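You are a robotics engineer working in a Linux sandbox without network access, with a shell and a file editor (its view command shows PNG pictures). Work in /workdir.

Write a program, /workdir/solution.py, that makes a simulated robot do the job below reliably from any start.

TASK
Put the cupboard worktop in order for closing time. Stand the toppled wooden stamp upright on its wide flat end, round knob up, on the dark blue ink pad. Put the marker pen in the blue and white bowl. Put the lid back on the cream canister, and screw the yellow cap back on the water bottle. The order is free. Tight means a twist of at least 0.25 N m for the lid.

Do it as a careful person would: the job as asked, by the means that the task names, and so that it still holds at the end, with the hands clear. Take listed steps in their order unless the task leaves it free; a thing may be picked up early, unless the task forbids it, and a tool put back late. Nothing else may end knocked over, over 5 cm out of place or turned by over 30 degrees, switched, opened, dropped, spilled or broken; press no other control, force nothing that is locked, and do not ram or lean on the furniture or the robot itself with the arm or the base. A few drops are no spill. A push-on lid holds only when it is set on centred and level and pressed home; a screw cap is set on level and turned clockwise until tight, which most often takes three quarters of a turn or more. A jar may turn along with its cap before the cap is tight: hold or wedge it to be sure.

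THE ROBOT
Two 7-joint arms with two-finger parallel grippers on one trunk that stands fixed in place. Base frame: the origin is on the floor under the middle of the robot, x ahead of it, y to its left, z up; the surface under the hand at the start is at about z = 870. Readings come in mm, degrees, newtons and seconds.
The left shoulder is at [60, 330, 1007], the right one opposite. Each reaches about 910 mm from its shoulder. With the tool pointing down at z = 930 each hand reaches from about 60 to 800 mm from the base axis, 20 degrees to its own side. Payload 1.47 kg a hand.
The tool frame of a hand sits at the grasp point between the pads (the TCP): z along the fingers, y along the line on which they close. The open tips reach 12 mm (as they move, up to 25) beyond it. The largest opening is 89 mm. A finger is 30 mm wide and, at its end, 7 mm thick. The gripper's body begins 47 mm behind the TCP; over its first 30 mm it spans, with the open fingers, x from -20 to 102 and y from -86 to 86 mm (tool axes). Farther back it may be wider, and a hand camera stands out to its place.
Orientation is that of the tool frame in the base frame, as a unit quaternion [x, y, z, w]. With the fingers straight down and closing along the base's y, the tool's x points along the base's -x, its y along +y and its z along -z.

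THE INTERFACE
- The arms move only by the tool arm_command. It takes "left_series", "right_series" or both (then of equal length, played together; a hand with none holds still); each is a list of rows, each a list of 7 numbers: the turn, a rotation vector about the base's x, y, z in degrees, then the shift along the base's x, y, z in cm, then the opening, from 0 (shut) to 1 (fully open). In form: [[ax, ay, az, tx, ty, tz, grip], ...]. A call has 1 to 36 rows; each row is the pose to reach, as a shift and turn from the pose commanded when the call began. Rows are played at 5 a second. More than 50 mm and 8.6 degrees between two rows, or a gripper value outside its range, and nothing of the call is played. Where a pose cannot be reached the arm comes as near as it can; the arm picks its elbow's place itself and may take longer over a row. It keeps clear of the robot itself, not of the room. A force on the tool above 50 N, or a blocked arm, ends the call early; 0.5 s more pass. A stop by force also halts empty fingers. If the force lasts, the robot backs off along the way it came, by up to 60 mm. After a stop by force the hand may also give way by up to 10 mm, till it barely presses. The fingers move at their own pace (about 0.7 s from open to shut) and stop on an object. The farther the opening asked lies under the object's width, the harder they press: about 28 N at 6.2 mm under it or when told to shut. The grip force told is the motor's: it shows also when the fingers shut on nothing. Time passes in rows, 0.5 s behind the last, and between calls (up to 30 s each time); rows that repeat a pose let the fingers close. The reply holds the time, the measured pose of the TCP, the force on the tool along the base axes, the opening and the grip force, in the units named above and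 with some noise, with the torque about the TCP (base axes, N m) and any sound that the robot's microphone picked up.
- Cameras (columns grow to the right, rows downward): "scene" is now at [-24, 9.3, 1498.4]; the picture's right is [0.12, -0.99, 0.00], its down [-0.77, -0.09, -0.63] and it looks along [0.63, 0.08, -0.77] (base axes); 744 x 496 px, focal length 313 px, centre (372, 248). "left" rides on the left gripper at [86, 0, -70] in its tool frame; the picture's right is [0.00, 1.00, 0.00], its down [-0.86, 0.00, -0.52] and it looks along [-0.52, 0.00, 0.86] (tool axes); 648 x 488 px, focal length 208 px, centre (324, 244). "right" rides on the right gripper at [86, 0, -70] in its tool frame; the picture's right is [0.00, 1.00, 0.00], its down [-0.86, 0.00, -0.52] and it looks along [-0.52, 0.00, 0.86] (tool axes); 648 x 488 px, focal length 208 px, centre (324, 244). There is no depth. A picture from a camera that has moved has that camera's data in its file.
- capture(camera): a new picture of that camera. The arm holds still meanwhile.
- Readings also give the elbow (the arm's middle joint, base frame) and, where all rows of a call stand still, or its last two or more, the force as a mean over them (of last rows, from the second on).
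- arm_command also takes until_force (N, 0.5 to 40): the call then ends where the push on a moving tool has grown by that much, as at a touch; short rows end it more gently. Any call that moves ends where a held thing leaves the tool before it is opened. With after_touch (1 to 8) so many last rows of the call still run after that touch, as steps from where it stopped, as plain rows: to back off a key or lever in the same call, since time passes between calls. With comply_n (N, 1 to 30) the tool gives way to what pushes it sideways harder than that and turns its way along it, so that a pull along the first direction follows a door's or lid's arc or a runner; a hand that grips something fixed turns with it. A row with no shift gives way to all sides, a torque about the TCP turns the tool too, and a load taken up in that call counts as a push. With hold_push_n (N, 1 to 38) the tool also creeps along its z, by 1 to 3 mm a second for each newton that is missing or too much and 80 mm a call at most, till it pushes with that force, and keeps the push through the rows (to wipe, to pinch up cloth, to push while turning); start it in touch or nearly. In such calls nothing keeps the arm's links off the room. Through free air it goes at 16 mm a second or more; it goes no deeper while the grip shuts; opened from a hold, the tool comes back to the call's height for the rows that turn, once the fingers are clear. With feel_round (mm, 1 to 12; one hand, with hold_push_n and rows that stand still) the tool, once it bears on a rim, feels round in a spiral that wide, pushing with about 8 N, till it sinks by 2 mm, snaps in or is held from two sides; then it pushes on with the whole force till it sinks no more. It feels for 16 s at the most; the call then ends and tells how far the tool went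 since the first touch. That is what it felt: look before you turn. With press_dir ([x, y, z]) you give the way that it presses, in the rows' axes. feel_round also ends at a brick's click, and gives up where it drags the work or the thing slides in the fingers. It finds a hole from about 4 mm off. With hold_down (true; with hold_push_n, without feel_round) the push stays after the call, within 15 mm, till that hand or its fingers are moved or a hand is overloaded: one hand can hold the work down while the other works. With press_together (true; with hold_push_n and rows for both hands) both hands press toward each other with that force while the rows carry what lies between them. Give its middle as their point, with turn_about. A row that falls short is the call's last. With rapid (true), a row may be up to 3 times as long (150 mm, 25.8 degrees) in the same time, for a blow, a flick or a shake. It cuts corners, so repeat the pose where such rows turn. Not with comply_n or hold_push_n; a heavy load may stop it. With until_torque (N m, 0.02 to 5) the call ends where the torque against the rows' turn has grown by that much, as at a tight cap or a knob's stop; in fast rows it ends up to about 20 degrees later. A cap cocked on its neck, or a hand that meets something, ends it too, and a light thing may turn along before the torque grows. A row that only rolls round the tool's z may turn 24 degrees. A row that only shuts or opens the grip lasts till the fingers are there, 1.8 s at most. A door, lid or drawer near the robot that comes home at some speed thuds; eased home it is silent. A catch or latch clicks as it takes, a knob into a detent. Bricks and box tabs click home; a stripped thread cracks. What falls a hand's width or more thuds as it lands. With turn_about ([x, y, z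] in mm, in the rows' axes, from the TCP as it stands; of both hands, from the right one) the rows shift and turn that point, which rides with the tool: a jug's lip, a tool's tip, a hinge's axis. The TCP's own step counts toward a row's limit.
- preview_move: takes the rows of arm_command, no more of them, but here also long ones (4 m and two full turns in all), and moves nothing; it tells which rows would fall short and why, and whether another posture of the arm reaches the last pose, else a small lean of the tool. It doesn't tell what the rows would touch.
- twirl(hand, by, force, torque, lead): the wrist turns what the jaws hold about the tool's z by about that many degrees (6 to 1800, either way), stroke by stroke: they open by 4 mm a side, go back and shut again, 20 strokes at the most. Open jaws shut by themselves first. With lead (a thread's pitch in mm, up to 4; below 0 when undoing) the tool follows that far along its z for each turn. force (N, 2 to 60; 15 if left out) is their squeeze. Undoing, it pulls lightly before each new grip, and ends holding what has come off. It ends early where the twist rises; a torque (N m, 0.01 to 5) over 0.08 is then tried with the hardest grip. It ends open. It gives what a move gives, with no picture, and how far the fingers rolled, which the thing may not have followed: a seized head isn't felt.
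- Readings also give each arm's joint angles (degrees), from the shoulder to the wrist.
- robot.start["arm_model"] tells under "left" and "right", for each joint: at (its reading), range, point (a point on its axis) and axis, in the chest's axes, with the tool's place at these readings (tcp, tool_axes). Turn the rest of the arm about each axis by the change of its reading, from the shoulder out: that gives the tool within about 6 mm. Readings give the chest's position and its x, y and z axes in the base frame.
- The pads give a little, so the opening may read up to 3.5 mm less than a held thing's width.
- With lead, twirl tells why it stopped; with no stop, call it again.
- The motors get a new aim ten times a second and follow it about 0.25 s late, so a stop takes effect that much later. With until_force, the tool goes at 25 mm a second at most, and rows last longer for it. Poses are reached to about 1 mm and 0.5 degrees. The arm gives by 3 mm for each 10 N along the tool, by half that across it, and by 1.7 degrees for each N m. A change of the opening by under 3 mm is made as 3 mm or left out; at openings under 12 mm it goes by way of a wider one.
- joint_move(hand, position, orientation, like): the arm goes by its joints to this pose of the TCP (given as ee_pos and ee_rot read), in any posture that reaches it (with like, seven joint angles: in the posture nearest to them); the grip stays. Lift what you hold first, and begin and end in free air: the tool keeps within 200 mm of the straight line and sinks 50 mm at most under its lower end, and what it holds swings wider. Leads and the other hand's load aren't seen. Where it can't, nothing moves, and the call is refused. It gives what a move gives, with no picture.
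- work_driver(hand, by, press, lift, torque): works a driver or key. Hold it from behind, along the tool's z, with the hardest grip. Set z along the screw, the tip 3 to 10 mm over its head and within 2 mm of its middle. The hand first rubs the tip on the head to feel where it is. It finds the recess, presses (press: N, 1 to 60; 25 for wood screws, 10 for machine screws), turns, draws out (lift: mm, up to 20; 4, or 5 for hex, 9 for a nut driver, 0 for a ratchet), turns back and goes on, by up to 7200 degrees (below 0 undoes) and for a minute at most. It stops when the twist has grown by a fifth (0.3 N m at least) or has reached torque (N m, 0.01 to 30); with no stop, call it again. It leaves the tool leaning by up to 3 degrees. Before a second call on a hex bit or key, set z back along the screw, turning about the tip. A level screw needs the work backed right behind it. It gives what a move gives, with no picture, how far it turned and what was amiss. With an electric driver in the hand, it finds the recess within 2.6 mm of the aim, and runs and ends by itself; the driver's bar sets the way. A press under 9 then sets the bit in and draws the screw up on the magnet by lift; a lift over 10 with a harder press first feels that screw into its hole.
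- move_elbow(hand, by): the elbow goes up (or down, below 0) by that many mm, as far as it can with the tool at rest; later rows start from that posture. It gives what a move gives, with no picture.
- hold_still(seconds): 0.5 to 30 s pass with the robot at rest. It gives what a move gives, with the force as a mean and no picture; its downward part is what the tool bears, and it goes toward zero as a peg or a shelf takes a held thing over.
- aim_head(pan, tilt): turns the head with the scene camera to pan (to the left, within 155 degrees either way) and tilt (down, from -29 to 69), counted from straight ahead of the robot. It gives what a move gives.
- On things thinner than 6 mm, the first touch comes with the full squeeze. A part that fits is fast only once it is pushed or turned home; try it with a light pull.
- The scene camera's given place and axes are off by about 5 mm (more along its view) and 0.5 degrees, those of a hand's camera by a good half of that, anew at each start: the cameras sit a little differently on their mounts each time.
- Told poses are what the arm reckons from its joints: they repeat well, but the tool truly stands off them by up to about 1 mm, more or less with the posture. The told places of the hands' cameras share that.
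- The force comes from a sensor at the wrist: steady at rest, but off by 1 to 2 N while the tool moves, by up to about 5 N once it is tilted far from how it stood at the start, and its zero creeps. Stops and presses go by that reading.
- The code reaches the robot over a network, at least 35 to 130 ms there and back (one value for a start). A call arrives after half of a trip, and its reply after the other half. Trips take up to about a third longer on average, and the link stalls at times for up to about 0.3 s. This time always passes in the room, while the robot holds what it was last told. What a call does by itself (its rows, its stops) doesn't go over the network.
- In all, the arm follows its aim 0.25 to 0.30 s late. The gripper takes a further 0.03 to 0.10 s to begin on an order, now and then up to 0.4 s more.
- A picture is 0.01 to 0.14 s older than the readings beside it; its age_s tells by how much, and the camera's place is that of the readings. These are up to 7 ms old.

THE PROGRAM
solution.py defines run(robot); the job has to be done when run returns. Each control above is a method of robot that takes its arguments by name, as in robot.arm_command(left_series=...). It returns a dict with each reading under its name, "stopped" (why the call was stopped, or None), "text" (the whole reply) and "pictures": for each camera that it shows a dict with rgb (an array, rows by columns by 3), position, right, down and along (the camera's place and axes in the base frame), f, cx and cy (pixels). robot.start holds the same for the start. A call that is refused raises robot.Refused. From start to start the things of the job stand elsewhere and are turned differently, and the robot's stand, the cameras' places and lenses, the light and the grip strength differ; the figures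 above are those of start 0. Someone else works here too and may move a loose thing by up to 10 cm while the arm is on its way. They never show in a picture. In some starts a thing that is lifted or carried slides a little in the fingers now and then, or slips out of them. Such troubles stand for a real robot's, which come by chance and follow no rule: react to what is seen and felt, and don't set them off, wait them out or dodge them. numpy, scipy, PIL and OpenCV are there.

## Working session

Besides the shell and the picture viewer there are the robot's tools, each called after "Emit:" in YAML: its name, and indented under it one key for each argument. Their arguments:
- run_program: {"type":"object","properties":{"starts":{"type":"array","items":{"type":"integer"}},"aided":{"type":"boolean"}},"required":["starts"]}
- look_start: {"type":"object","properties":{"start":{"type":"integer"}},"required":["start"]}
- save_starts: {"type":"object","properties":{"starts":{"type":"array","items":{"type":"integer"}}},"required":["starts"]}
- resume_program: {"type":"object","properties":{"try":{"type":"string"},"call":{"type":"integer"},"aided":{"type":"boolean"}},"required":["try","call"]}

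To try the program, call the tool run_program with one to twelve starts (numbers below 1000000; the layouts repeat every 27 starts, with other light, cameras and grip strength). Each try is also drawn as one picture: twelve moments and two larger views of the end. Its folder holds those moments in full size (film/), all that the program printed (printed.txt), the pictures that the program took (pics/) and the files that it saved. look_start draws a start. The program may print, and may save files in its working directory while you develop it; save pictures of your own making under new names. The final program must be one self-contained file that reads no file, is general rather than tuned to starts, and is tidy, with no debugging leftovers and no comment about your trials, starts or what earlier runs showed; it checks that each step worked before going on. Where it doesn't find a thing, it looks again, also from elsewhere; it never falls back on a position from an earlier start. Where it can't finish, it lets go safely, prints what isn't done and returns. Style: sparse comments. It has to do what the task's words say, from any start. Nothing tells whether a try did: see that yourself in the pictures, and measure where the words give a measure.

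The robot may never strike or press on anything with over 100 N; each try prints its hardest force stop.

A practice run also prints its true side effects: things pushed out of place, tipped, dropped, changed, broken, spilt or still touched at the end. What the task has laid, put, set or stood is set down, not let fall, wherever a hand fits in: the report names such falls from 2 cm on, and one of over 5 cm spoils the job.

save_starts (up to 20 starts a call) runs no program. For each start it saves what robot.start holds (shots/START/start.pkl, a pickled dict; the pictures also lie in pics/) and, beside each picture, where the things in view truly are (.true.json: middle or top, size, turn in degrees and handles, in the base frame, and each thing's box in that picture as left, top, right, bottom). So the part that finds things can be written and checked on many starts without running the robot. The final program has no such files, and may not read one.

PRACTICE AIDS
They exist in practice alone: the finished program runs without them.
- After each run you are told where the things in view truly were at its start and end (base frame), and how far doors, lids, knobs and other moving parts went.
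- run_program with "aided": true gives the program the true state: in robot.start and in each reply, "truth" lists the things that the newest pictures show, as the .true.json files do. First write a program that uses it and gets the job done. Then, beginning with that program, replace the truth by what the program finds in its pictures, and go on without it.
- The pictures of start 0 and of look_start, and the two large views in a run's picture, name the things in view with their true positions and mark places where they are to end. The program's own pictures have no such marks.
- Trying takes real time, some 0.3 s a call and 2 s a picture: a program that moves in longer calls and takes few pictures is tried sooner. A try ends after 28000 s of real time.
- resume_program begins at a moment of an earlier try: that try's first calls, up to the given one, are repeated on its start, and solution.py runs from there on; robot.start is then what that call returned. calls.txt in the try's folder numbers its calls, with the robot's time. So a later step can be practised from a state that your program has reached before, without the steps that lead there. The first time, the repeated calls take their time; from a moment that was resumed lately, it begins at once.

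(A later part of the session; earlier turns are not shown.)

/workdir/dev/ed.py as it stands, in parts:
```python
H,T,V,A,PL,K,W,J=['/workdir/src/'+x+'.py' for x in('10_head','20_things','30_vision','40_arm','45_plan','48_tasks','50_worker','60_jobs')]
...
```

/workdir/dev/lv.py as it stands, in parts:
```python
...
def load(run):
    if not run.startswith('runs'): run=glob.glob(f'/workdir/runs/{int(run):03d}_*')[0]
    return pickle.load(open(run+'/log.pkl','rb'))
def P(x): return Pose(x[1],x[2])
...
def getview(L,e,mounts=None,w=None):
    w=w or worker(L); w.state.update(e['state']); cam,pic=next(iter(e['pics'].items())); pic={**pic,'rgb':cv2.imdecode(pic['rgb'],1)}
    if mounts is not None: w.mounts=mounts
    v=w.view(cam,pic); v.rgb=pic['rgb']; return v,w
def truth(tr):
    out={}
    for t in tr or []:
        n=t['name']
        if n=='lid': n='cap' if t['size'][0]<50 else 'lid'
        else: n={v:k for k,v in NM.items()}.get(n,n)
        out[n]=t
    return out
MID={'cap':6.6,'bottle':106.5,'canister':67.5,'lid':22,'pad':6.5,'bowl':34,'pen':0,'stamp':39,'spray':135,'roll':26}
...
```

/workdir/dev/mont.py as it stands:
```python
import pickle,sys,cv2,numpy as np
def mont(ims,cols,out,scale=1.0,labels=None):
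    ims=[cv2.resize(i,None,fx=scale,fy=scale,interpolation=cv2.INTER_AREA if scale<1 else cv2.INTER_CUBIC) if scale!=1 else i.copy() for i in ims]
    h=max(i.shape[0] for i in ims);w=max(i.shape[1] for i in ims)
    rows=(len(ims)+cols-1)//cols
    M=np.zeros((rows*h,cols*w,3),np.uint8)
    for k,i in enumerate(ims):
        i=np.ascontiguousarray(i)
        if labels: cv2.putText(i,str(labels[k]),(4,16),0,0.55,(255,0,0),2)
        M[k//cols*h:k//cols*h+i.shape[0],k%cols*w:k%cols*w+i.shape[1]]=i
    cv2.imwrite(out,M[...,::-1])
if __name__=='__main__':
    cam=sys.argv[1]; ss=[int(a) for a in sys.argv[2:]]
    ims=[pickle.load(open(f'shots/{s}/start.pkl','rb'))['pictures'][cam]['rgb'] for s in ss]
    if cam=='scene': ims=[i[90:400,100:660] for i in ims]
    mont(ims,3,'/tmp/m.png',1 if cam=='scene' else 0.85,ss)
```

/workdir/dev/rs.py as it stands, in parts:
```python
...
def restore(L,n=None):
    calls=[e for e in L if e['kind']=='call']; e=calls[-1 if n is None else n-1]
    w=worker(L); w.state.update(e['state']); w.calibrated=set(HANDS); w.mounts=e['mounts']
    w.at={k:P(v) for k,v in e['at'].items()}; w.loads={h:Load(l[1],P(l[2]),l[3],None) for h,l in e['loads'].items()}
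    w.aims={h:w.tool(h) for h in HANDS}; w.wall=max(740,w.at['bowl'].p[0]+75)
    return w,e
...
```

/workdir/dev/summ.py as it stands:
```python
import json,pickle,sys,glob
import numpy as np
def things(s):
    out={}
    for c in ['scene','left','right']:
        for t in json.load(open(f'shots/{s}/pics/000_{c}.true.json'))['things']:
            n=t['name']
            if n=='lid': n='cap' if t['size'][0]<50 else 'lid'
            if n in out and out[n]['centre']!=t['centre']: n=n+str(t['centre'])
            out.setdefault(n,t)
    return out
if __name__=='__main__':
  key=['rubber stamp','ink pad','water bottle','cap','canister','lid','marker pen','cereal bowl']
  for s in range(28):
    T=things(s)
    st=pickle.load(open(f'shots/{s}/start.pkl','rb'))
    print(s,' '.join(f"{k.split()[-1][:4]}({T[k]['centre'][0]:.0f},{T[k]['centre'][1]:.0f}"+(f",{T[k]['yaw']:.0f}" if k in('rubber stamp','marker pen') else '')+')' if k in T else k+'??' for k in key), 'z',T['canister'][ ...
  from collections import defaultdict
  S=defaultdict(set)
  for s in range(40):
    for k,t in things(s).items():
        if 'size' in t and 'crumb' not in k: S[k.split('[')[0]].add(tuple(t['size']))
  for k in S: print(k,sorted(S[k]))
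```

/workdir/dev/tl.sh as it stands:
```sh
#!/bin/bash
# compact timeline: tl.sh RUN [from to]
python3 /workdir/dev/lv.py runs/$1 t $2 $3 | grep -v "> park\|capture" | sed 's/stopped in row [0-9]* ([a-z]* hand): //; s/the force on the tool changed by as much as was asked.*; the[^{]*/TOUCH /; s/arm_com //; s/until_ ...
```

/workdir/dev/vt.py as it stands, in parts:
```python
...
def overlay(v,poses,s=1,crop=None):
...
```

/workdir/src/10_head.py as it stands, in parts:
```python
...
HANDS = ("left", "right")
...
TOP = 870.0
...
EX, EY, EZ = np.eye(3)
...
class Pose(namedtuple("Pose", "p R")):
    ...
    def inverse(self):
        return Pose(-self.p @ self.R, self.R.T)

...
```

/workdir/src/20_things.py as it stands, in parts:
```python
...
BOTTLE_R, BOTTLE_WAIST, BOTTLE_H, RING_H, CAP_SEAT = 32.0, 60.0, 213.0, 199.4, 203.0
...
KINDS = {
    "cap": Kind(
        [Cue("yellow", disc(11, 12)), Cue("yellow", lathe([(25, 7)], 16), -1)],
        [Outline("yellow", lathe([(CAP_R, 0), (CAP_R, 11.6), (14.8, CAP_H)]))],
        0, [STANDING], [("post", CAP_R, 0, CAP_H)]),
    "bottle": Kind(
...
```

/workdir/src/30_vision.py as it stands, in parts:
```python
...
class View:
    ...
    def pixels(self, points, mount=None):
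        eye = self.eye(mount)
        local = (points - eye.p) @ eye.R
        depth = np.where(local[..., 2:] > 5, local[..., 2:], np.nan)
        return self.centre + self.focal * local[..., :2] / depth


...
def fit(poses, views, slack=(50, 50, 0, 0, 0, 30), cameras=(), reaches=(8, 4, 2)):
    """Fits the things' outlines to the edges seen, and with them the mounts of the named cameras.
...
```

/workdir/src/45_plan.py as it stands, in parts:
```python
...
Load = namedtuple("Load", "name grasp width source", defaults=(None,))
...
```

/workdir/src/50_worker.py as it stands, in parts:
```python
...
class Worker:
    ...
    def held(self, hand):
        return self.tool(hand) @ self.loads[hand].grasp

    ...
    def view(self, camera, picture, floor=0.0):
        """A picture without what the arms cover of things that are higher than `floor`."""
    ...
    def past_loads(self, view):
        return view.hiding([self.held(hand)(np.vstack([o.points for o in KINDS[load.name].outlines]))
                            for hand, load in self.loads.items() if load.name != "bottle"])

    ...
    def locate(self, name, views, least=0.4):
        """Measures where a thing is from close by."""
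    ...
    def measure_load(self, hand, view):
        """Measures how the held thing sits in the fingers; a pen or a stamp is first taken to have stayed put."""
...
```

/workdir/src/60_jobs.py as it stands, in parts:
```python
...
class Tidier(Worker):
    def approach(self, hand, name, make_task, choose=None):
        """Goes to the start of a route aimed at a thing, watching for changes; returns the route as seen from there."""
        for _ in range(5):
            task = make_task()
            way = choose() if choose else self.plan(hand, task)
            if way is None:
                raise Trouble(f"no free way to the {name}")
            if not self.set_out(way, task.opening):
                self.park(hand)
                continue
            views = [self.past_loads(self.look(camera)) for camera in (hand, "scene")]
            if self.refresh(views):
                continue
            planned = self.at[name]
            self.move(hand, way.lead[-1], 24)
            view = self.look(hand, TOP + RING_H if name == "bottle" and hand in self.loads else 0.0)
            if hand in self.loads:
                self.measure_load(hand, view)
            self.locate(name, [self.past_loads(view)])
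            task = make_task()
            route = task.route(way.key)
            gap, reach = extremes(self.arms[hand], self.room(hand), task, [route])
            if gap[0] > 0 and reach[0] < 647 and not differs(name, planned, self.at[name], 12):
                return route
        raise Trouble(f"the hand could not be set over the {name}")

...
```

```bash
cd /workdir; python3 dev/lv.py runs/020_start11 p 84; cp /tmp/m.png /tmp/m1.png; python3 dev/lv.py runs/020_start1 p 242 248 252 256; cp /tmp/m.png /tmp/m2.png; dev/tl.sh 020_start13 | grep -A48 "> stand_stamp" | head -90
```

```text
   > stand_stamp
   > take stamp
   > approach right stamp
230 t 531.0 [cpu 10] joint_m r [384.6 194.5 1214.8] F[-1.2 -1.6 -1.0] op88.7   
231 t 532.0 r [384.7 194.3 1215.0] F[-1.2 -1.6 -1.0] op76.8   
234 t 535.2 r [395.0 210.6 962.7] F[-1.1 -1.7 -0.8] op76.8   
      located stamp [417.8 216.  886. ] err [-1.2  1.   0. ]
   > close_on right stamp 62
236 t 536.4 r [393.7 211.7 962.5] F[-1.1 -1.3 -0.9] op76.8   
237 t 537.8 r [413.5 215.9 930.1] F[-1.2 -1.6 -0.8] op76.8   
238 t 540.2 r [429.6 217.7 905.1] F[-1.2 -1.6 -0.7] op76.8 uf=4  
239 t 541.9 r [429.4 217.8 905.3] F[-1.2 -1.6 -0.9] op62.1   
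240 t 543.5 r [429.6 218.1 940.3] F[-1.1 -1.5 -1.2] op62.1   
      load [-1.   5.2 25.9] [-97.7 101.9 -48.5] stamp [406.1 216.2 925.1] err [-12.9   1.2   4.1] lean 81.2 89
   > approach right pad
242 t 548.2 r [406.4 62.2 941.4] F[-1.8 2.8 -2.6] op62.1   
      load [ 5.9  7.4 20.3] [-98.6 102.8 -50.9] stamp [411.5  81.  970.8] err [ 4.5 -6.  24.8] lean 2.0 16
      located pad [409.3  81.6 876.5] err [-0.7  0.6  0.5]
246 t 549.6 r [403.5 62.3 932.8] F[-1.7 3.0 -2.5] op62.1   
247 t 551.0 r [405.2 62.5 918.0] F[-2.9 1.2 7.7] op62.1   
248 t 552.0 r [404.8 62.5 914.3] F[-3.5 -0.5 12.6] op62.1   
249 t 553.0 r [405.0 62.7 913.8] F[-1.9 0.8 16.2] op62.3   
250 t 554.0 r [404.7 63.4 911.6] F[-1.3 1.4 18.2] op62.9   
251 t 555.2 r [404.6 63.3 911.6] F[-2.5 2.5 -0.6] op62.9 uf=4 TOUCH 
   > confirm right pad
      located pad [410.1  82.4 876.5] err [-0.9  0.4  0.5]
      TROUBLE stand_stamp the stamp met something over the pad
   > recover
253 t 557.4 r [404.5 63.4 951.4] F[-1.9 2.9 -2.6] op62.9   
254 t 560.8 r [404.9 63.7 1239.8] F[-1.9 2.8 -2.7] op62.9   
255 t 563.1 r [434.1 -166.8 1240.2] F[-1.6 3.4 -1.8] op0.3  the held thing left the tool; the commanded pose is now the {'heard': 'thud thud thud'}
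      TROUBLE park the stamp slipped out of the fingers
      TROUBLE recover the stamp slipped out of the fingers
   > recover
256 t 564.1 r [434.2 -166.1 1269.7] F[-1.9 3.0 -2.2] op0.0   {'heard': 'thud'}
257 t 569.2 r [419.6 -420.2 1269.7] F[-0.7 1.4 -0.6] op88.7   
   > take_stock
261 t 572.0 l [417.5 133.1 1269.3] F[-0.1 0.0 -0.1] op88.4   
262 t 573.2 l [434.9 123.8 1225.0] F[0.0 0.1 0.2] op88.4   
264 t 574.6 l [418.0 135.1 1270.2] F[-0.3 0.1 0.1] op88.4   
265 t 576.8 l [419.9 420.9 1270.0] F[-0.1 0.0 0.1] op88.4   
266 t 579.3 r [415.4 -139.8 1269.8] F[-0.2 -1.0 0.2] op88.7   
267 t 580.5 r [424.0 -135.3 1224.6] F[-0.2 -0.5 0.2] op88.7   
269 t 581.9 r [415.8 -140.6 1269.5] F[-0.1 -0.5 0.3] op88.7   
270 t 584.3 r [419.7 -420.1 1269.8] F[-0.8 1.3 -0.8] op88.7   
   > stand_stamp
   > take stamp
   > approach right stamp
271 t 592.3 [cpu 6] r [362.0 -431.6 1269.9] F[-0.4 0.8 0.0] op48.1   
274 t 596.7 r [599.3 -510.5 965.7] F[-0.3 0.9 0.0] op48.1   
      TROUBLE locate the stamp is not where it was
      located stamp [ 568.9 -483.2  891.6] err [ 335.9 -249.2  875.6]
      TROUBLE approach the stamp is not where it was
      TROUBLE take the stamp is not where it was
      TROUBLE stand_stamp the stamp is not where it was
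   > recover
276 t 598.2 r [599.3 -510.5 965.7] F[-0.5 1.0 0.0] op64.1   
277 t 600.8 r [610.1 -520.4 1008.4] F[-0.6 1.2 -0.2] op64.1 uf=15  
278 t 603.6 r [402.3 -447.9 1270.0] F[-0.2 0.9 0.1] op64.1   
279 t 605.8 r [419.9 -420.2 1270.5] F[-0.5 1.1 -0.5] op88.7   
   > take_stock
283 t 608.6 l [417.4 133.3 1269.3] F[0.1 0.3 0.3] op88.4   
284 t 609.8 l [435.4 124.4 1224.3] F[0.1 -0.2 0.1] op88.4   
286 t 611.2 l [417.5 135.4 1269.1] F[-0.1 0.0 0.1] op88.4   
287 t 613.4 l [419.9 420.8 1269.8] F[-0.2 0.5 0.2] op88.4   
288 t 616.2 r [414.8 -139.5 1270.5] F[-0.2 -0.5 0.4] op88.7   
289 t 617.4 r [423.7 -135.3 1224.9] F[-0.1 -0.5 0.2] op88.7   
291 t 618.8 r [415.2 -140.4 1270.4] F[-0.2 -0.5 0.2] op88.7   
292 t 621.2 r [420.2 -420.6 1270.2] F[-0.6 1.1 -0.6] op88.7   
293 t 628.2 [cpu 5] l [463.1 176.8 1269.8] F[0.1 0.0 0.5] op88.4   
294 t 629.6 l [519.4 155.0 1224.4] F[-0.1 -0.1 0.3] op88.4   
296 t 630.9 l [509.9 158.9 1224.7] F[-0.2 0.0 0.3] op88.4   
297 t 632.9 l [299.6 110.5 1224.4] F[-0.1 -0.3 0.1] op88.4   
299 t 634.3 l [299.9 111.0 1269.5] F[0.1 -0.1 -0.1] op88.4   
300 t 637.5 l [419.8 420.6 1269.8] F[-0.6 -0.1 -0.2] op88.4   
301 t 640.1 r [462.7 -176.4 1271.0] F[-0.3 -0.7 0.2] op88.7   
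302 t 641.5 r [518.6 -154.9 1225.2] F[0.0 -0.4 -0.1] op88.7   
304 t 642.9 r [510.1 -158.6 1225.1] F[0.0 -0.6 0.2] op88.7   
305 t 644.9 r [299.6 -110.3 1225.3] F[0.0 -0.5 0.4] op88.7   
307 t 646.2 r [299.8 -110.8 1269.8] F[-0.1 -0.3 0.0] op88.7   
308 t 649.4 r [420.0 -420.3 1270.2] F[-0.7 1.2 -0.4] op88.7   
309 t 652.4 l [470.5 333.2 1269.6] F[-0.2 0.2 0.0] op88.4   
310 t 653.8 l [530.6 334.4 1224.2] F[0.3 0.3 -0.3] op88.4   
312 t 655.9 l [325.0 304.4 1224.4] F[0.1 -0.1 -0.1] op88.4   
314 t 657.3 l [325.3 305.1 1269.9] F[-0.1 0.1 -0.1] op88.4   
315 t 659.1 l [419.9 420.2 1269.5] F[0.0 0.1 0.2] op88.4   
316 t 661.1 r [470.2 -333.6 1270.4] F[-0.2 -0.6 0.0] op88.7   
317 t 662.5 r [530.4 -334.5 1225.3] F[0.1 -0.4 -0.2] op88.7   
319 t 664.6 r [324.8 -304.3 1225.0] F[-0.1 -0.7 0.1] op88.7   
320 t 665.6 r [325.3 -304.4 1225.1] F[-0.1 -0.5 0.2] op88.7   
```

View /tmp/m1.png

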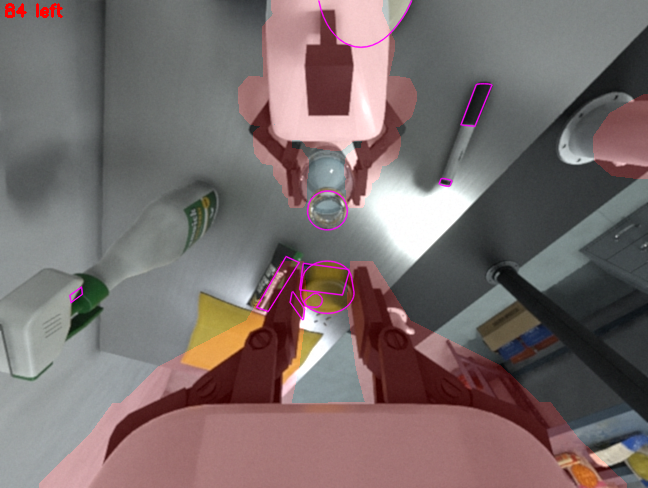

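View /tmp/m2.png

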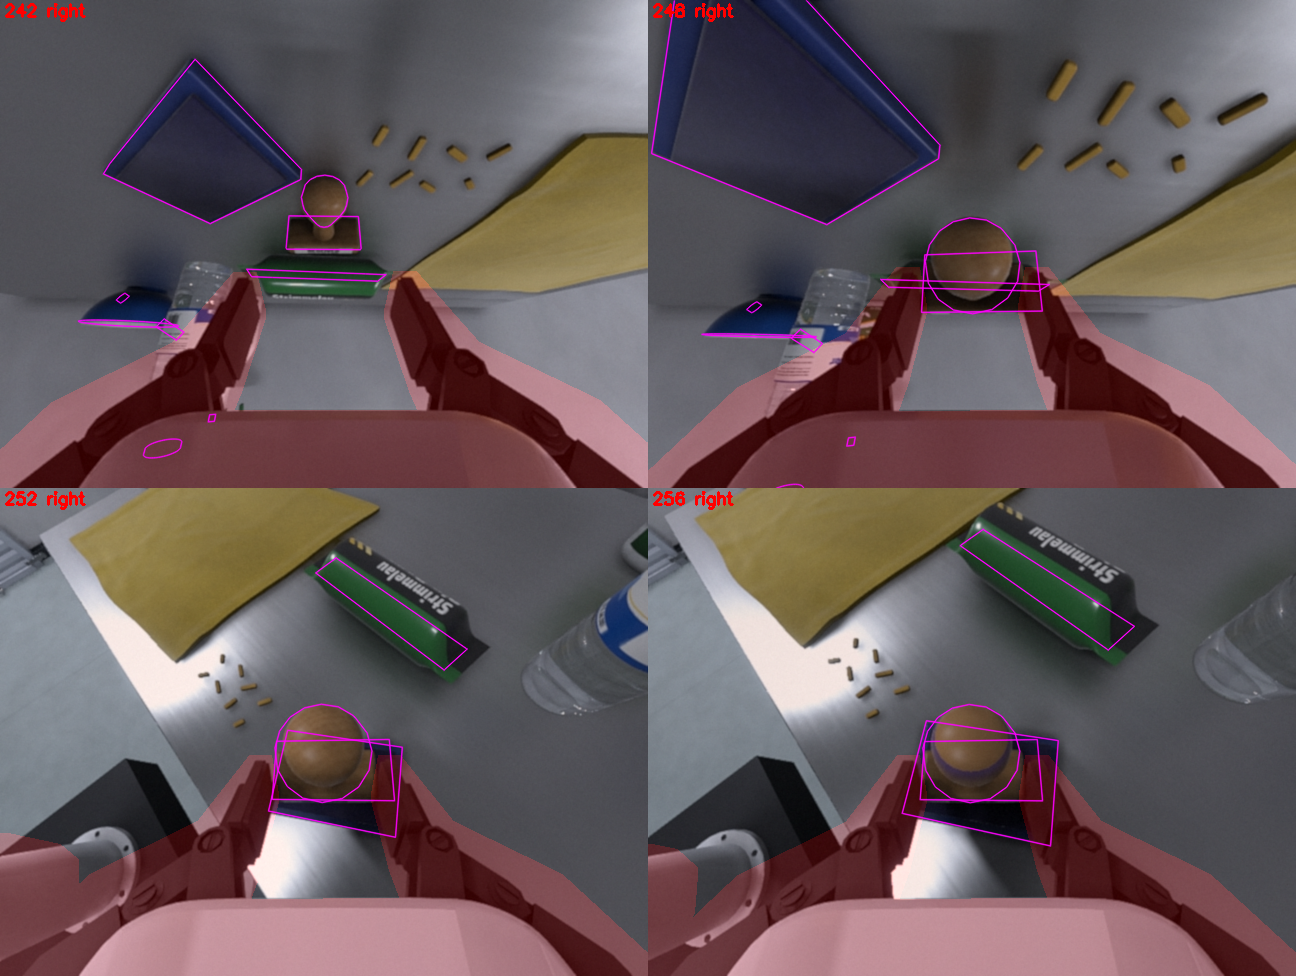

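```bash
cd /workdir; cat > dev/sl.py <<'E'
from rs import *
for run in sorted(glob.glob('/workdir/runs/0[12]*_start*')):
    if not os.path.exists(run+'/log.pkl'): continue
    try: L=pickle.load(open(run+'/log.pkl','rb'))
    except Exception: continue
    n=0; cur={}
    def flush(h):
        if h in cur and len(cur[h][1])>1:
            a=np.array([x[1] for x in cur[h][1]]); d=a-a[0]
            print(run[14:],cur[h][0],'max %.1f'%np.abs(d).max(),*([f'{x[0]}:{np.round(y).astype(int).tolist()}' for x,y in zip(cur[h][1],d)] if np.abs(d).max()>2 else []))
        cur.pop(h,None)
    for e in L:
        if e['kind']!='call': continue
        n+=1; T=truth(e['reply'].get('truth')); s=e['state']
        for h in HANDS:
            l=e.get('loads',{}).get(h)
            if not l or l[1]=='bottle': flush(h); continue
            if e['pics'] and l[1] in T:
                tool=Pose(np.array(s[h+'_ee_pos']),Rotation.from_quat(s[h+'_ee_rot']).as_matrix()); t=T[l[1]]
                c=tool.inverse()(np.array(t['centre'],float))
                hd=tool.inverse()(np.array(t['handles'][0],float)) if t.get('handles') else np.zeros(3)
                cur.setdefault(h,(l[1],[]))[1].append((n,np.r_[c,hd]))
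    for h in HANDS: flush(h)
E
sed -i '1a import os' dev/sl.py; python3 dev/sl.py | cut -c1-220 | awk '{ if ($4>2) print; else c[$2]++ } END { for (k in c) print k, c[k], "steady" }'
```

```text
011_start0 lid max 2.3 76:[0, 0, 0, 0, 0, 0] 79:[-1, 0, 1, -1, 0, 2] 80:[-1, -1, 1, -1, 0, 2] 81:[-1, -1, 1, -1, 0, 2] 84:[0, -1, 1, 0, -1, 2] 88:[0, 0, -2, 0, 0, -2]
012_start0 pen max 2.5 108:[0, 0, 0, 0, 0, 0] 111:[1, 0, 2, 0, 0, 0] 112:[0, 0, 3, 0, 0, 0] 113:[0, 0, 3, 0, 0, 0]
015_start0 cap max 2.7 41:[0, 0, 0, 0, 0, 0] 44:[0, 1, -3, 0, 0, 0] 45:[0, 1, -3, 0, 0, 0] 46:[1, 0, -3, 0, 0, 0]
015_start3 pen max 3.8 187:[0, 0, 0, 0, 0, 0] 190:[3, -1, -1, 0, 0, 0] 191:[3, -1, -1, 0, 0, 0] 193:[4, -1, -1, 0, 0, 0] 196:[4, 0, -1, 0, 0, 0]
019_start3 pen max 2.5 132:[0, 0, 0, 0, 0, 0] 135:[1, -1, 1, 0, 0, 0] 136:[1, -1, 1, 0, 0, 0] 138:[-2, -1, 1, 0, 0, 0] 141:[-2, -1, 1, 0, 0, 0] 142:[-2, -1, 1, 0, 0, 0] 143:[-2, -1, 1, 0, 0, 0] 146:[-1, 0, 2, 0, 0, 0]
020_start11 pen max 2.5 189:[0, 0, 0, 0, 0, 0] 192:[0, 0, 1, 0, 0, 0] 193:[0, 0, 0, 0, 0, 0] 194:[0, 0, 0, 0, 0, 0] 197:[1, 0, 2, 0, 0, 0]
020_start13 stamp max 9.2 241:[0, 0, 0, 0, 0, 0] 243:[0, 2, 5, 2, 1, 7] 244:[0, 2, 5, 2, 1, 7] 245:[0, 2, 5, 2, 1, 7] 252:[-1, 0, -6, -2, -2, -9]
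020_start26 stamp max 2.7 158:[0, 0, 0, 0, 0, 0] 162:[2, 1, 0, 3, 0, 0] 163:[2, 1, 0, 3, 0, 0] 165:[2, 1, 0, 2, 1, 1] 169:[2, 1, 1, 3, 1, 1]
cap 26 steady
pen 12 steady
lid 17 steady
stamp 15 steady
```

```bash
cd /workdir; for r in runs/019_start* runs/020_start* runs/018_* runs/017_* runs/016_*; do [ -f $r/log.pkl ] && python3 - $r <<'E'
import sys,pickle
L=pickle.load(open(sys.argv[1]+'/log.pkl','rb')); prev=None
for e in L:
    if e['kind']=='call':
        if e['control']=='twirl':
            h=e['args']['hand']; r=e['reply']
            print(sys.argv[1][5:],e['args']['by'],prev['state'][h+'_ee_pos'][2],r[h+'_ee_pos'][2],{k:v for k,v in r.items() if k not in('truth','text','time','taken','stopped') and not k.startswith(('left','right','chest','head'))},(r['stopped'] or '')[-60:])
        prev=e
E
done; python3 - <<'E'
import pickle
L=pickle.load(open('/workdir/runs/020_start8/log.pkl','rb'))
print([e['reply']['text'] for e in L if e['kind']=='call' and e['control']=='twirl'][0][:1500])
E
```

```text
019_start0 720 1103.4 1100.3 {'fingers rolled': 257.0, 'strokes': 4} the twist at the wrist rose to the torque asked for
019_start2 720 1102.4 1099.5 {'fingers rolled': 259.0, 'strokes': 3} the twist at the wrist rose to the torque asked for
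019_start3 720 1103.2 1100.2 {'fingers rolled': 234.0, 'strokes': 4} the twist at the wrist rose to the torque asked for
019_start8 720 1103.8 1101.7 {'fingers rolled': 257.0, 'strokes': 4} the twist at the wrist rose to the torque asked for
020_start1 720 1103.6 1100.7 {'fingers rolled': 249.0, 'strokes': 4} the twist at the wrist rose to the torque asked for
020_start1 -900 1100.3 1109.9 {'fingers rolled': -421.0, 'strokes': 4} it has come off its thread and is still held
020_start1 720 1103.5 1100.5 {'fingers rolled': 249.0, 'strokes': 4} the twist at the wrist rose to the torque asked for
020_start1 -900 1100.2 1109.6 {'fingers rolled': -420.0, 'strokes': 3} it has come off its thread and is still held
020_start13 720 1103.6 1100.2 {'fingers rolled': 244.0, 'strokes': 4} the twist at the wrist rose to the torque asked for
020_start13 -900 1100.3 1109.3 {'fingers rolled': -391.0, 'strokes': 4} it has come off its thread and is still held
020_start13 720 1109.0 1104.8 {'fingers rolled': 388.0, 'strokes': 5} the twist at the wrist rose to the torque asked for
020_start13 -900 1104.5 1113.2 {'fingers rolled': -351.0, 'strokes': 4} it has come off its thread and is still held
020_start24 720 1103.3 1100.4 {'fingers rolled': 239.0, 'strokes': 4} the twist at the wrist rose to the torque asked for
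020_start26 720 1103.2 1100.6 {'fingers rolled': 258.0, 'strokes': 4} the twist at the wrist rose to the torque asked for
020_start8 720 1103.7 1101.2 {'fingers rolled': 257.0, 'strokes': 4} the twist at the wrist rose to the torque asked for
time: 129.1
left_ee_pos: [385.2, 50.1, 981.9]
left_ee_rot: [0.455, -0.542, 0.454, 0.542]
left_force: [-0.4, -0.2, 0.1]
left_mean force: [-0.2, -0.32, 0.17]
left_wrist_torque: [0.05, 0.04, -0.06]
left_opening: 59.2
left_finger_force: 27.1
left_joint angles: [9.4, 5.5, -4.3, 142.1, 86.1, 92.9, -147.5]
left_elbow: [140.1, 321.0, 1294.0]
right_ee_pos: [384.8, 52.9, 1101.2]
right_ee_rot: [0.918, 0.396, 0.001, 0.0]
right_force: [-0.2, -0.2, 0.1]
right_mean force: [-0.1, -0.19, 0.12]
right_wrist_torque: [0.04, -0.03, 0.0]
right_opening: 47.6
right_finger_force: 0.1
right_joint angles: [24.0, 5.8, 27.7, 88.7, -2.8, 86.0, 5.1]
right_elbow: [119.1, -277.0, 1294.1]
chest position: [-0.0, -0.0, 1007.0]
chest axes: [[1.0, 0.0, 0.0], [0.0, 1.0, 0.0], [0.0, 0.0, 1.0]]
head pan, tilt: [-0.1, 47.9]
fingers rolled: 257.0
strokes: 4
stopped: the twist at the wrist rose to the torque asked for
```

```bash
cd /workdir; cat dev/vt.py; cat > dev/ring.py <<'E'
from rs import *
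import os
ims=[];tags=[]
for run in sorted(glob.glob('/workdir/runs/01[5-9]_start*')+glob.glob('/workdir/runs/02*_start*')):
    if not os.path.exists(run+'/log.pkl'): continue
    L=pickle.load(open(run+'/log.pkl','rb')); T={}; n=0; last=None; done=False
    for i,e in enumerate(L):
        if e['kind']=='call':
            n+=1; T.update(truth(e['reply'].get('truth')))
            if e['pics']: last=(n,e)
        elif e['kind']=='in' and e['fn']=='locate' and e['args'][0]=='bottle' and last and not done:
            cam=next(iter(last[1]['pics'])); l=last[1]['loads'].get(cam)
            if not l or l[1]!='cap': continue
            w,_=restore(L,last[0]); v,w=getview(L,last[1],None,w); b=w.at['bottle']
            u=v.pixels(b(EZ*RING_H)[None])[0].astype(int); s=(slice(u[1]-36,u[1]+36),slice(u[0]-36,u[0]+36))
            a=v.rgb[s]; y=np.repeat((v.layers['yellow'][s]*255).astype(np.uint8)[...,None],3,2)
            ims.append(cv2.resize(np.vstack([a,y]),None,fx=2.6,fy=2.6,interpolation=cv2.INTER_CUBIC)); tags.append(run[14:17]+'_'+run.split('start')[1]); done=True
mont(ims,8,'/tmp/m.png',1.0,tags)
E
python3 dev/ring.py
```

```text
import sys,pickle,time,glob
sys.path.insert(0,'/workdir/dev')
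from summ import things
from mont import mont
for f in sorted(glob.glob('/workdir/src/[1-6]*.py')): exec(compile(open(f).read(),f,'exec'))
np.set_printoptions(precision=1,suppress=True,linewidth=170)
NM={'cap':'cap','bottle':'water bottle','canister':'canister','lid':'lid','pad':'ink pad','bowl':'cereal bowl','pen':'marker pen','stamp':'rubber stamp','spray':'spray bottle','roll':'roll of bin bags'}
CEN={'stamp':[0,0,39]}
def mkview(cam,pic,read,mount=None):
    parts=[]
    if cam!='scene':
        tool=Pose(np.array(read[cam+'_ee_pos']),Rotation.from_quat(read[cam+'_ee_rot']).as_matrix())
        parts=[tool(p) for p in gripper_parts(read[cam+'_opening'])]
    v=View(cam,pic,np.zeros(6) if mount is None else mount).hiding(parts); v.rgb=pic['rgb']; return v
def overlay(v,poses,s=1,crop=None):
    im=v.rgb.copy(); im[v.free<.5,0]=np.minimum(255,im[v.free<.5,0].astype(int)+50)
    im=cv2.resize(im,None,fx=s,fy=s,interpolation=cv2.INTER_CUBIC)
    for n,p in poses.items():
        if p is None: continue
        for pts in [o.points for o in KINDS[n].outlines] or [KINDS[n].cues[0].points]:
            uv=v.pixels(p(pts))
            if np.isfinite(uv).all(): cv2.polylines(im,[cv2.convexHull(((uv*s-.5)*16).astype(np.int32))],True,(255,0,255),1,cv2.LINE_AA,4)
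    if crop is not None:
        c=(v.pixels(crop[0])*s).astype(int); r=crop[1]*s; im=np.pad(im,((r,r),(r,r),(0,0)))[c[1]:c[1]+2*r,c[0]:c[0]+2*r]
    return im
if __name__=='__main__':
    names=sys.argv[1].split(',') if sys.argv[1]!='all' else list(NM)
    ss=[int(a) for a in sys.argv[2:]] or range(40); res={n:[] for n in names}; tt={n:0 for n in names}; ims=[]
    for s in ss:
        st=pickle.load(open(f'/workdir/shots/{s}/start.pkl','rb')); T=things(s)
        V=[mkview(c,p,st) for c,p in st['pictures'].items()]; P={}
        for n in names:
            t0=time.time(); p=(search(n,V,(190,880,-520,460),TOP,Room({}))+[None])[0]; tt[n]+=time.time()-t0; P[n]=p
            if p is None: print(s,n,'none'); continue
            sc=score(n,p,V)[0]; q=0
            if KINDS[n].outlines: pp,q=fit({n:p},V); p=pp[n]; q=q[n]; P[n]=p
            if NM[n] in T:
                e=apart(p(CEN.get(n,[0,0,0])),T[NM[n]]['centre']); ye=wrap(bearing(p.R[:,0])-T[NM[n]]['yaw']) if KINDS[n].symmetry else 0
                ye=(ye+90)%180-90
                if e>12 or abs(ye)>12: print(s,n,'err',round(e),round(ye),p.p,T[NM[n]]['centre'],round(sc,2),support(KINDS[n].cues,p.p[None],p.R[None],V).T*100)
                res[n].append([e,abs(ye),sc*100,q*100])
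            else: res[n].append([0,0,sc*100,q*100]); print(s,n,'(no truth)',p.p,round(sc,2)) if sc<.4 else 0
        ims+=[overlay(v,P) for v in V]
    for n in names: r=np.array(res[n]); print(n.ljust(9),'t %.2f'%(tt[n]/len(ss)),'err,yaw,score,q: min',r.min(0),'med',np.median(r,0),'max',r.max(0))
    mont(ims[:6],3,'/tmp/m.png',0.85)
```

View /tmp/m.png

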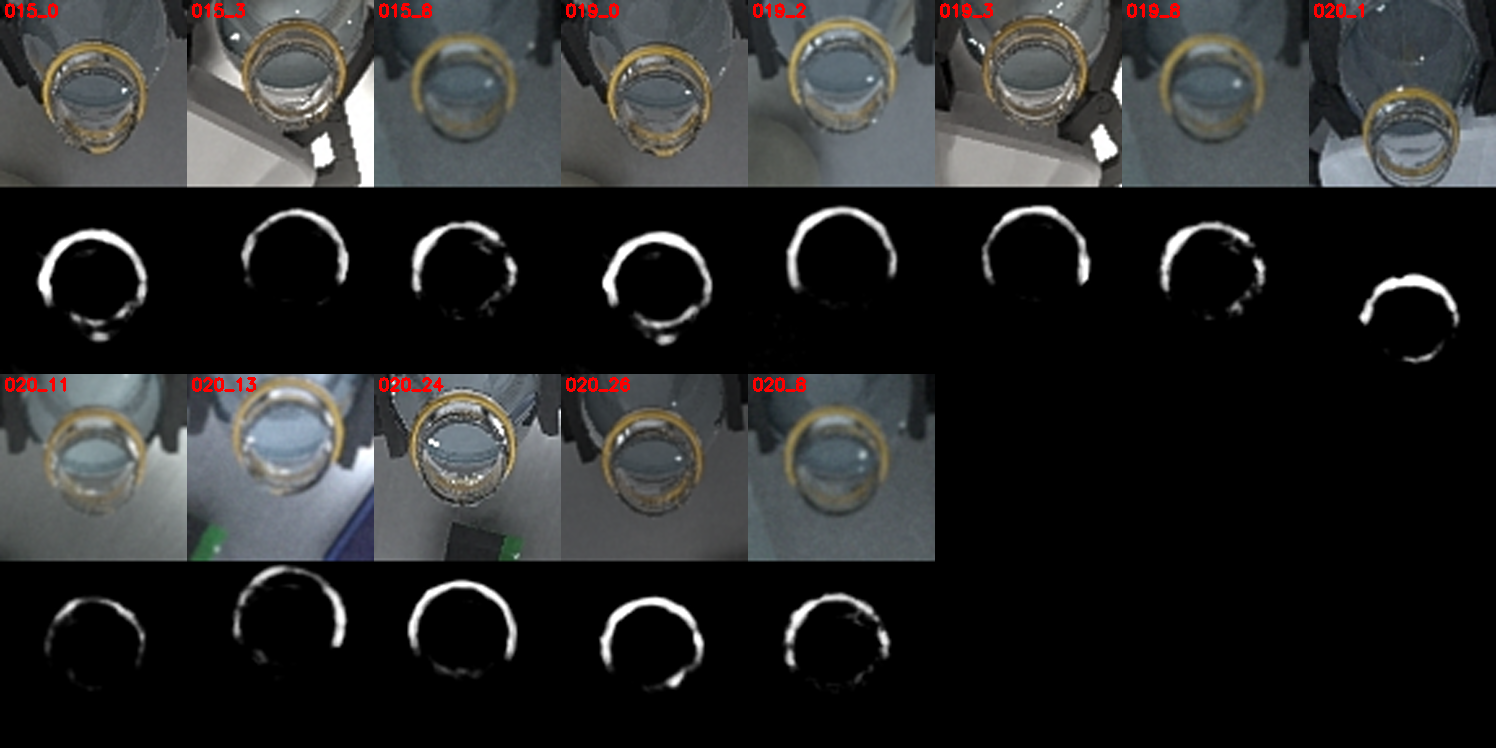

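```bash
cd /workdir; cp -r src /tmp/src_020; cat dev/ed.py; cat > dev/mkcases.py <<'E'
"""collect locate / measure_load cases from aided logs -> /tmp/cases.pkl"""
from rs import *
import os
cases=[]
for run in sorted(glob.glob('/workdir/runs/0*_start*')):
    if int(run[14:17])<int(sys.argv[1]) or not os.path.exists(run+'/log.pkl'): continue
    L=pickle.load(open(run+'/log.pkl','rb')); T={}; n=0; last=None; first={}; ep=0
    for i,e in enumerate(L):
        if e['kind']=='call':
            n+=1; T.update(truth(e['reply'].get('truth')))
            if e['pics']: last=(n,e,truth(e['reply'].get('truth')))
        elif e['kind']=='out' and e['fn']=='close_on':
            for h,l in e['loads'].items():
                if h==e['args'][0]: ep+=1; first[h]=(ep,l)
        elif e['kind']=='in' and e['fn'] in('locate','measure_load') and last:
            prev=next(x for x in L[i::-1] if 'at' in x)
            name=e['args'][0] if e['fn']=='locate' else prev['loads'][e['args'][0]][1]
            if name not in last[2]: continue
            cam=next(iter(last[1]['pics']))
            cases.append(dict(run=run[14:].replace('start',''),n=last[0],fn=e['fn'],name=name,cam=cam,start={k:v for k,v in L[0]['state'].items() if k!='truth'}|{'pictures':{c:{k:v for k,v in p.items() if k!='rgb'} for c,p in L[0]['state']['pictures'].items()}},
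              e=last[1],at=prev['at'],loads=prev['loads'],mounts=prev['mounts'],truth=last[2][name],first=first.get(cam)))
pickle.dump(cases,open('/tmp/cases.pkl','wb')); print(len(cases))
E
python3 dev/mkcases.py 15
cat > dev/rc.py <<'E'
"""regression on /tmp/cases.pkl: rc.py names [v]"""
from rs import *
from collections import defaultdict
names=sys.argv[1].split(','); verbose=len(sys.argv)>2; res=defaultdict(list); seq={}; ims=[]; tags=[]
for c in pickle.load(open('/tmp/cases.pkl','rb')):
    name=c['name']; cam=c['cam']
    if names!=['all'] and name not in names: continue
    class Rb: start=c['start']
    w=Tidier(Rb); w.state.update(c['e']['state']); w.calibrated=set(HANDS); w.mounts={k:v.copy() for k,v in c['mounts'].items()}
    w.at={k:P(v) for k,v in c['at'].items()}; w.loads={h:Load(l[1],P(l[2]),l[3],None) for h,l in c['loads'].items()}
    if name=='lid' and c['fn']=='locate' and w.at['lid'].p[2]>900: w.placed=set()
    pic=c['e']['pics'][cam]; pic={**pic,'rgb':cv2.imdecode(pic['rgb'],1)}; ok=1; kind=c['fn'][:4]
    if c['fn']=='measure_load':
        key=(c['run'],c['first'][0]); l=c['first'][1]; w.loads[cam]=seq.get(key) or Load(l[1],P(l[2]),l[3],None)
        kind+=str(int(key in seq))+(' foot' if l[3]>50 else ''); before=w.held(cam)
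    else:
        before=w.at[name]; kind+=(' loaded' if cam in w.loads else '')+(' side' if abs(w.tool(cam).R[2,2])<.2 else '')+(' high' if name in('lid','stamp') and before.lean<20 and before.p[2]>880 else '')
    import inspect
    if 'floor' in inspect.signature(w.view).parameters: v=w.view(cam,pic,TOP+RING_H if name=='bottle' and cam in w.loads else 0.)
    else: v=w.view(cam,pic,name if name in w.at else None)
    v.rgb=pic['rgb']
    try:
        if c['fn']=='locate': v=w.past_loads(v); w.locate(name,[v])
        else: w.measure_load(cam,v); seq[key]=w.loads[cam]
    except Trouble: ok=0
    p=w.at[name] if c['fn']=='locate' else w.held(cam)
    q=fit({name:p},[v],(.1,.1,0,0,0,0),reaches=(2,))[1][name]
    err=p(EZ*MID[name])-np.array(c['truth']['centre']); e0=before(EZ*MID[name])-np.array(c['truth']['centre']); tilt=p.lean-c['truth'].get('tilt',p.lean) if name in('stamp','lid') else 0
    res[name,kind].append([np.hypot(*err[:2]),abs(err[2]),abs(tilt),q*100,ok*100,np.hypot(*e0[:2])])
    bad=not ok or np.linalg.norm(err)>float(sys.argv[2] if verbose else 99)
    if bad: print(c['run'],c['n'],name,kind,'ok' if ok else 'FAIL',err,'was',e0,'tilt %.0f q %.2f'%(tilt,q)); ims.append(overlay(v,{name:p},2,(p(KINDS[name].outlines[0].points.mean(0)),90))); tags.append(f"{c['run']} {c['n']}")
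for k in sorted(res):
    r=np.array(res[k]); print(f"{k[0]:8s} {k[1]:18s} n{len(r):3d} ok{r[:,4].mean():4.0f} xy {np.median(r[:,0]):.1f}/{np.percentile(r[:,0],90):.1f}/{r[:,0].max():.1f} (was {np.median(r[:,5]):.1f}/{r[:,5].max():.1f}) z {np.median(r[:,1]):.1f}/{r[:,1].max():.1f} tilt {np.median(r[:,2]):.0f}/{r[:,2].max():.0f} q {np.median(r[:,3]):.0f}/{r[:,3].min():.0f}")
ims=[i for i in ims if i.shape[:2]==(360,360)][:16]
if ims: mont(ims,4,'/tmp/m.png',1.0,tags)
E
time python3 dev/rc.py all | tee /tmp/rc0.txt
```

```text
H,T,V,A,PL,K,W,J=['/workdir/src/'+x+'.py' for x in('10_head','20_things','30_vision','40_arm','45_plan','48_tasks','50_worker','60_jobs')]
def sub(f,a,b,n=1):
    s=open(f).read(); assert s.count(a)>=1,(f,a); open(f,'w').write(s.replace(a,b) if n==0 else s.replace(a,b,n))
def between(f,a,b,new):
    s=open(f).read(); i=s.index(a); j=len(s) if b is None else s.index(b,i); open(f,'w').write(s[:i]+new+s[j:])
367
019_3 190 pad loca loaded FAIL [ 1.1 -1.1  0.5] was [ 1.1 -1.1  0.5] tilt 0 q 0.38
019_8 182 pad loca loaded FAIL [ 0.1 -0.   0.5] was [ 0.1 -0.   0.5] tilt 0 q 0.31
020_1 51 cap meas1 FAIL [-0.7  0.9 -0.3] was [-0.7  0.9 -0.3] tilt 0 q 0.00
020_1 130 cap meas1 FAIL [-0.3  1.   0.2] was [-0.3  1.   0.2] tilt 0 q 0.00
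020_1 512 pad loca loaded FAIL [-0.2  1.5  0.5] was [-0.2  1.5  0.5] tilt 0 q 0.25
020_11 86 bottle loca loaded FAIL [-1.8  2.6  0.5] was [-1.8  2.6  0.5] tilt 0 q 0.02
020_11 257 bottle loca loaded FAIL [0.1 0.8 0.5] was [0.1 0.8 0.5] tilt 0 q 0.26
020_11 313 bottle loca loaded FAIL [-0.6  1.3  0.5] was [-0.6  1.3  0.5] tilt 0 q 0.24
020_11 397 bottle loca loaded FAIL [-0.6  1.2  0.5] was [-0.6  1.2  0.5] tilt 0 q 0.21
020_14 24 bottle loca side FAIL [-0.6  1.1  0.5] was [-0.6  1.1  0.5] tilt 0 q 0.00
bottle   loca loaded        n 20 ok  80 xy 1.0/1.6/3.2 (was 2.8/15.2) z 0.5/0.5 tilt 0/0 q 53/2
bottle   loca side          n 40 ok  98 xy 15.7/34.6/46.6 (was 1.3/19.3) z 0.5/0.5 tilt 0/0 q 79/0
bowl     loca loaded        n 29 ok 100 xy 1.4/2.5/8.4 (was 1.7/7.0) z 0.0/0.0 tilt 0/0 q 83/50
canister loca loaded        n 15 ok 100 xy 0.6/1.0/1.1 (was 1.1/1.6) z 0.5/0.5 tilt 0/0 q 98/93
cap      loca               n 20 ok 100 xy 0.7/1.1/1.4 (was 1.0/2.3) z 0.6/0.6 tilt 0/0 q 98/85
cap      meas0              n 19 ok 100 xy 2.0/2.7/2.9 (was 0.7/1.5) z 2.2/3.3 tilt 0/0 q 90/48
cap      meas1              n 20 ok  90 xy 1.6/2.3/2.8 (was 1.5/2.5) z 2.2/3.4 tilt 0/0 q 97/0
lid      loca               n 15 ok 100 xy 0.7/1.5/2.2 (was 1.2/4.5) z 0.0/3.1 tilt 0/5 q 85/52
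lid      loca high          n 14 ok 100 xy 0.9/1.6/1.7 (was 0.7/2.6) z 0.3/4.0 tilt 0/1 q 68/56
lid      meas0              n 15 ok 100 xy 0.7/1.1/1.9 (was 0.9/3.0) z 0.5/1.0 tilt 1/3 q 70/60
lid      meas1              n 15 ok 100 xy 0.7/1.3/1.3 (was 0.6/2.4) z 0.5/1.2 tilt 1/1 q 78/70
pad      loca loaded        n 28 ok  89 xy 0.7/1.8/5.8 (was 1.0/7.0) z 0.5/0.5 tilt 0/0 q 90/25
pad      loca loaded side   n  1 ok 100 xy 2.1/2.1/2.1 (was 0.3/0.3) z 0.5/0.5 tilt 0/0 q 88/88
pen      loca               n 17 ok 100 xy 1.1/1.6/1.8 (was 0.9/2.8) z 0.0/1.0 tilt 0/0 q 63/51
pen      meas0              n 14 ok 100 xy 1.3/2.0/2.4 (was 1.4/2.8) z 0.8/2.0 tilt 0/0 q 70/51
pen      meas1              n 15 ok 100 xy 1.5/2.2/2.7 (was 1.6/3.2) z 1.0/4.3 tilt 0/0 q 65/46
stamp    loca               n 27 ok 100 xy 1.6/2.7/5.3 (was 1.4/11.5) z 0.0/13.0 tilt 1/11 q 49/29
stamp    loca high          n  8 ok 100 xy 1.4/1.9/2.1 (was 1.4/4.6) z 0.0/0.0 tilt 0/0 q 57/49
stamp    loca side high     n  1 ok 100 xy 1.6/1.6/1.6 (was 6.3/6.3) z 0.0/0.0 tilt 0/0 q 68/68
stamp    meas0              n 13 ok 100 xy 1.8/6.6/31.9 (was 1.6/31.7) z 0.4/14.9 tilt 2/14 q 58/33
stamp    meas0 foot         n  6 ok 100 xy 4.3/12.5/13.0 (was 1.4/2.5) z 3.8/4.3 tilt 7/9 q 45/40
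stamp    meas1              n  9 ok 100 xy 1.2/2.4/3.8 (was 0.9/4.0) z 0.6/6.1 tilt 1/5 q 54/49
stamp    meas1 foot         n  6 ok 100 xy 3.1/5.9/7.5 (was 3.8/7.0) z 4.2/24.8 tilt 7/14 q 50/31
real	0m16.301s
user	0m16.035s
sys	0m0.488s
```

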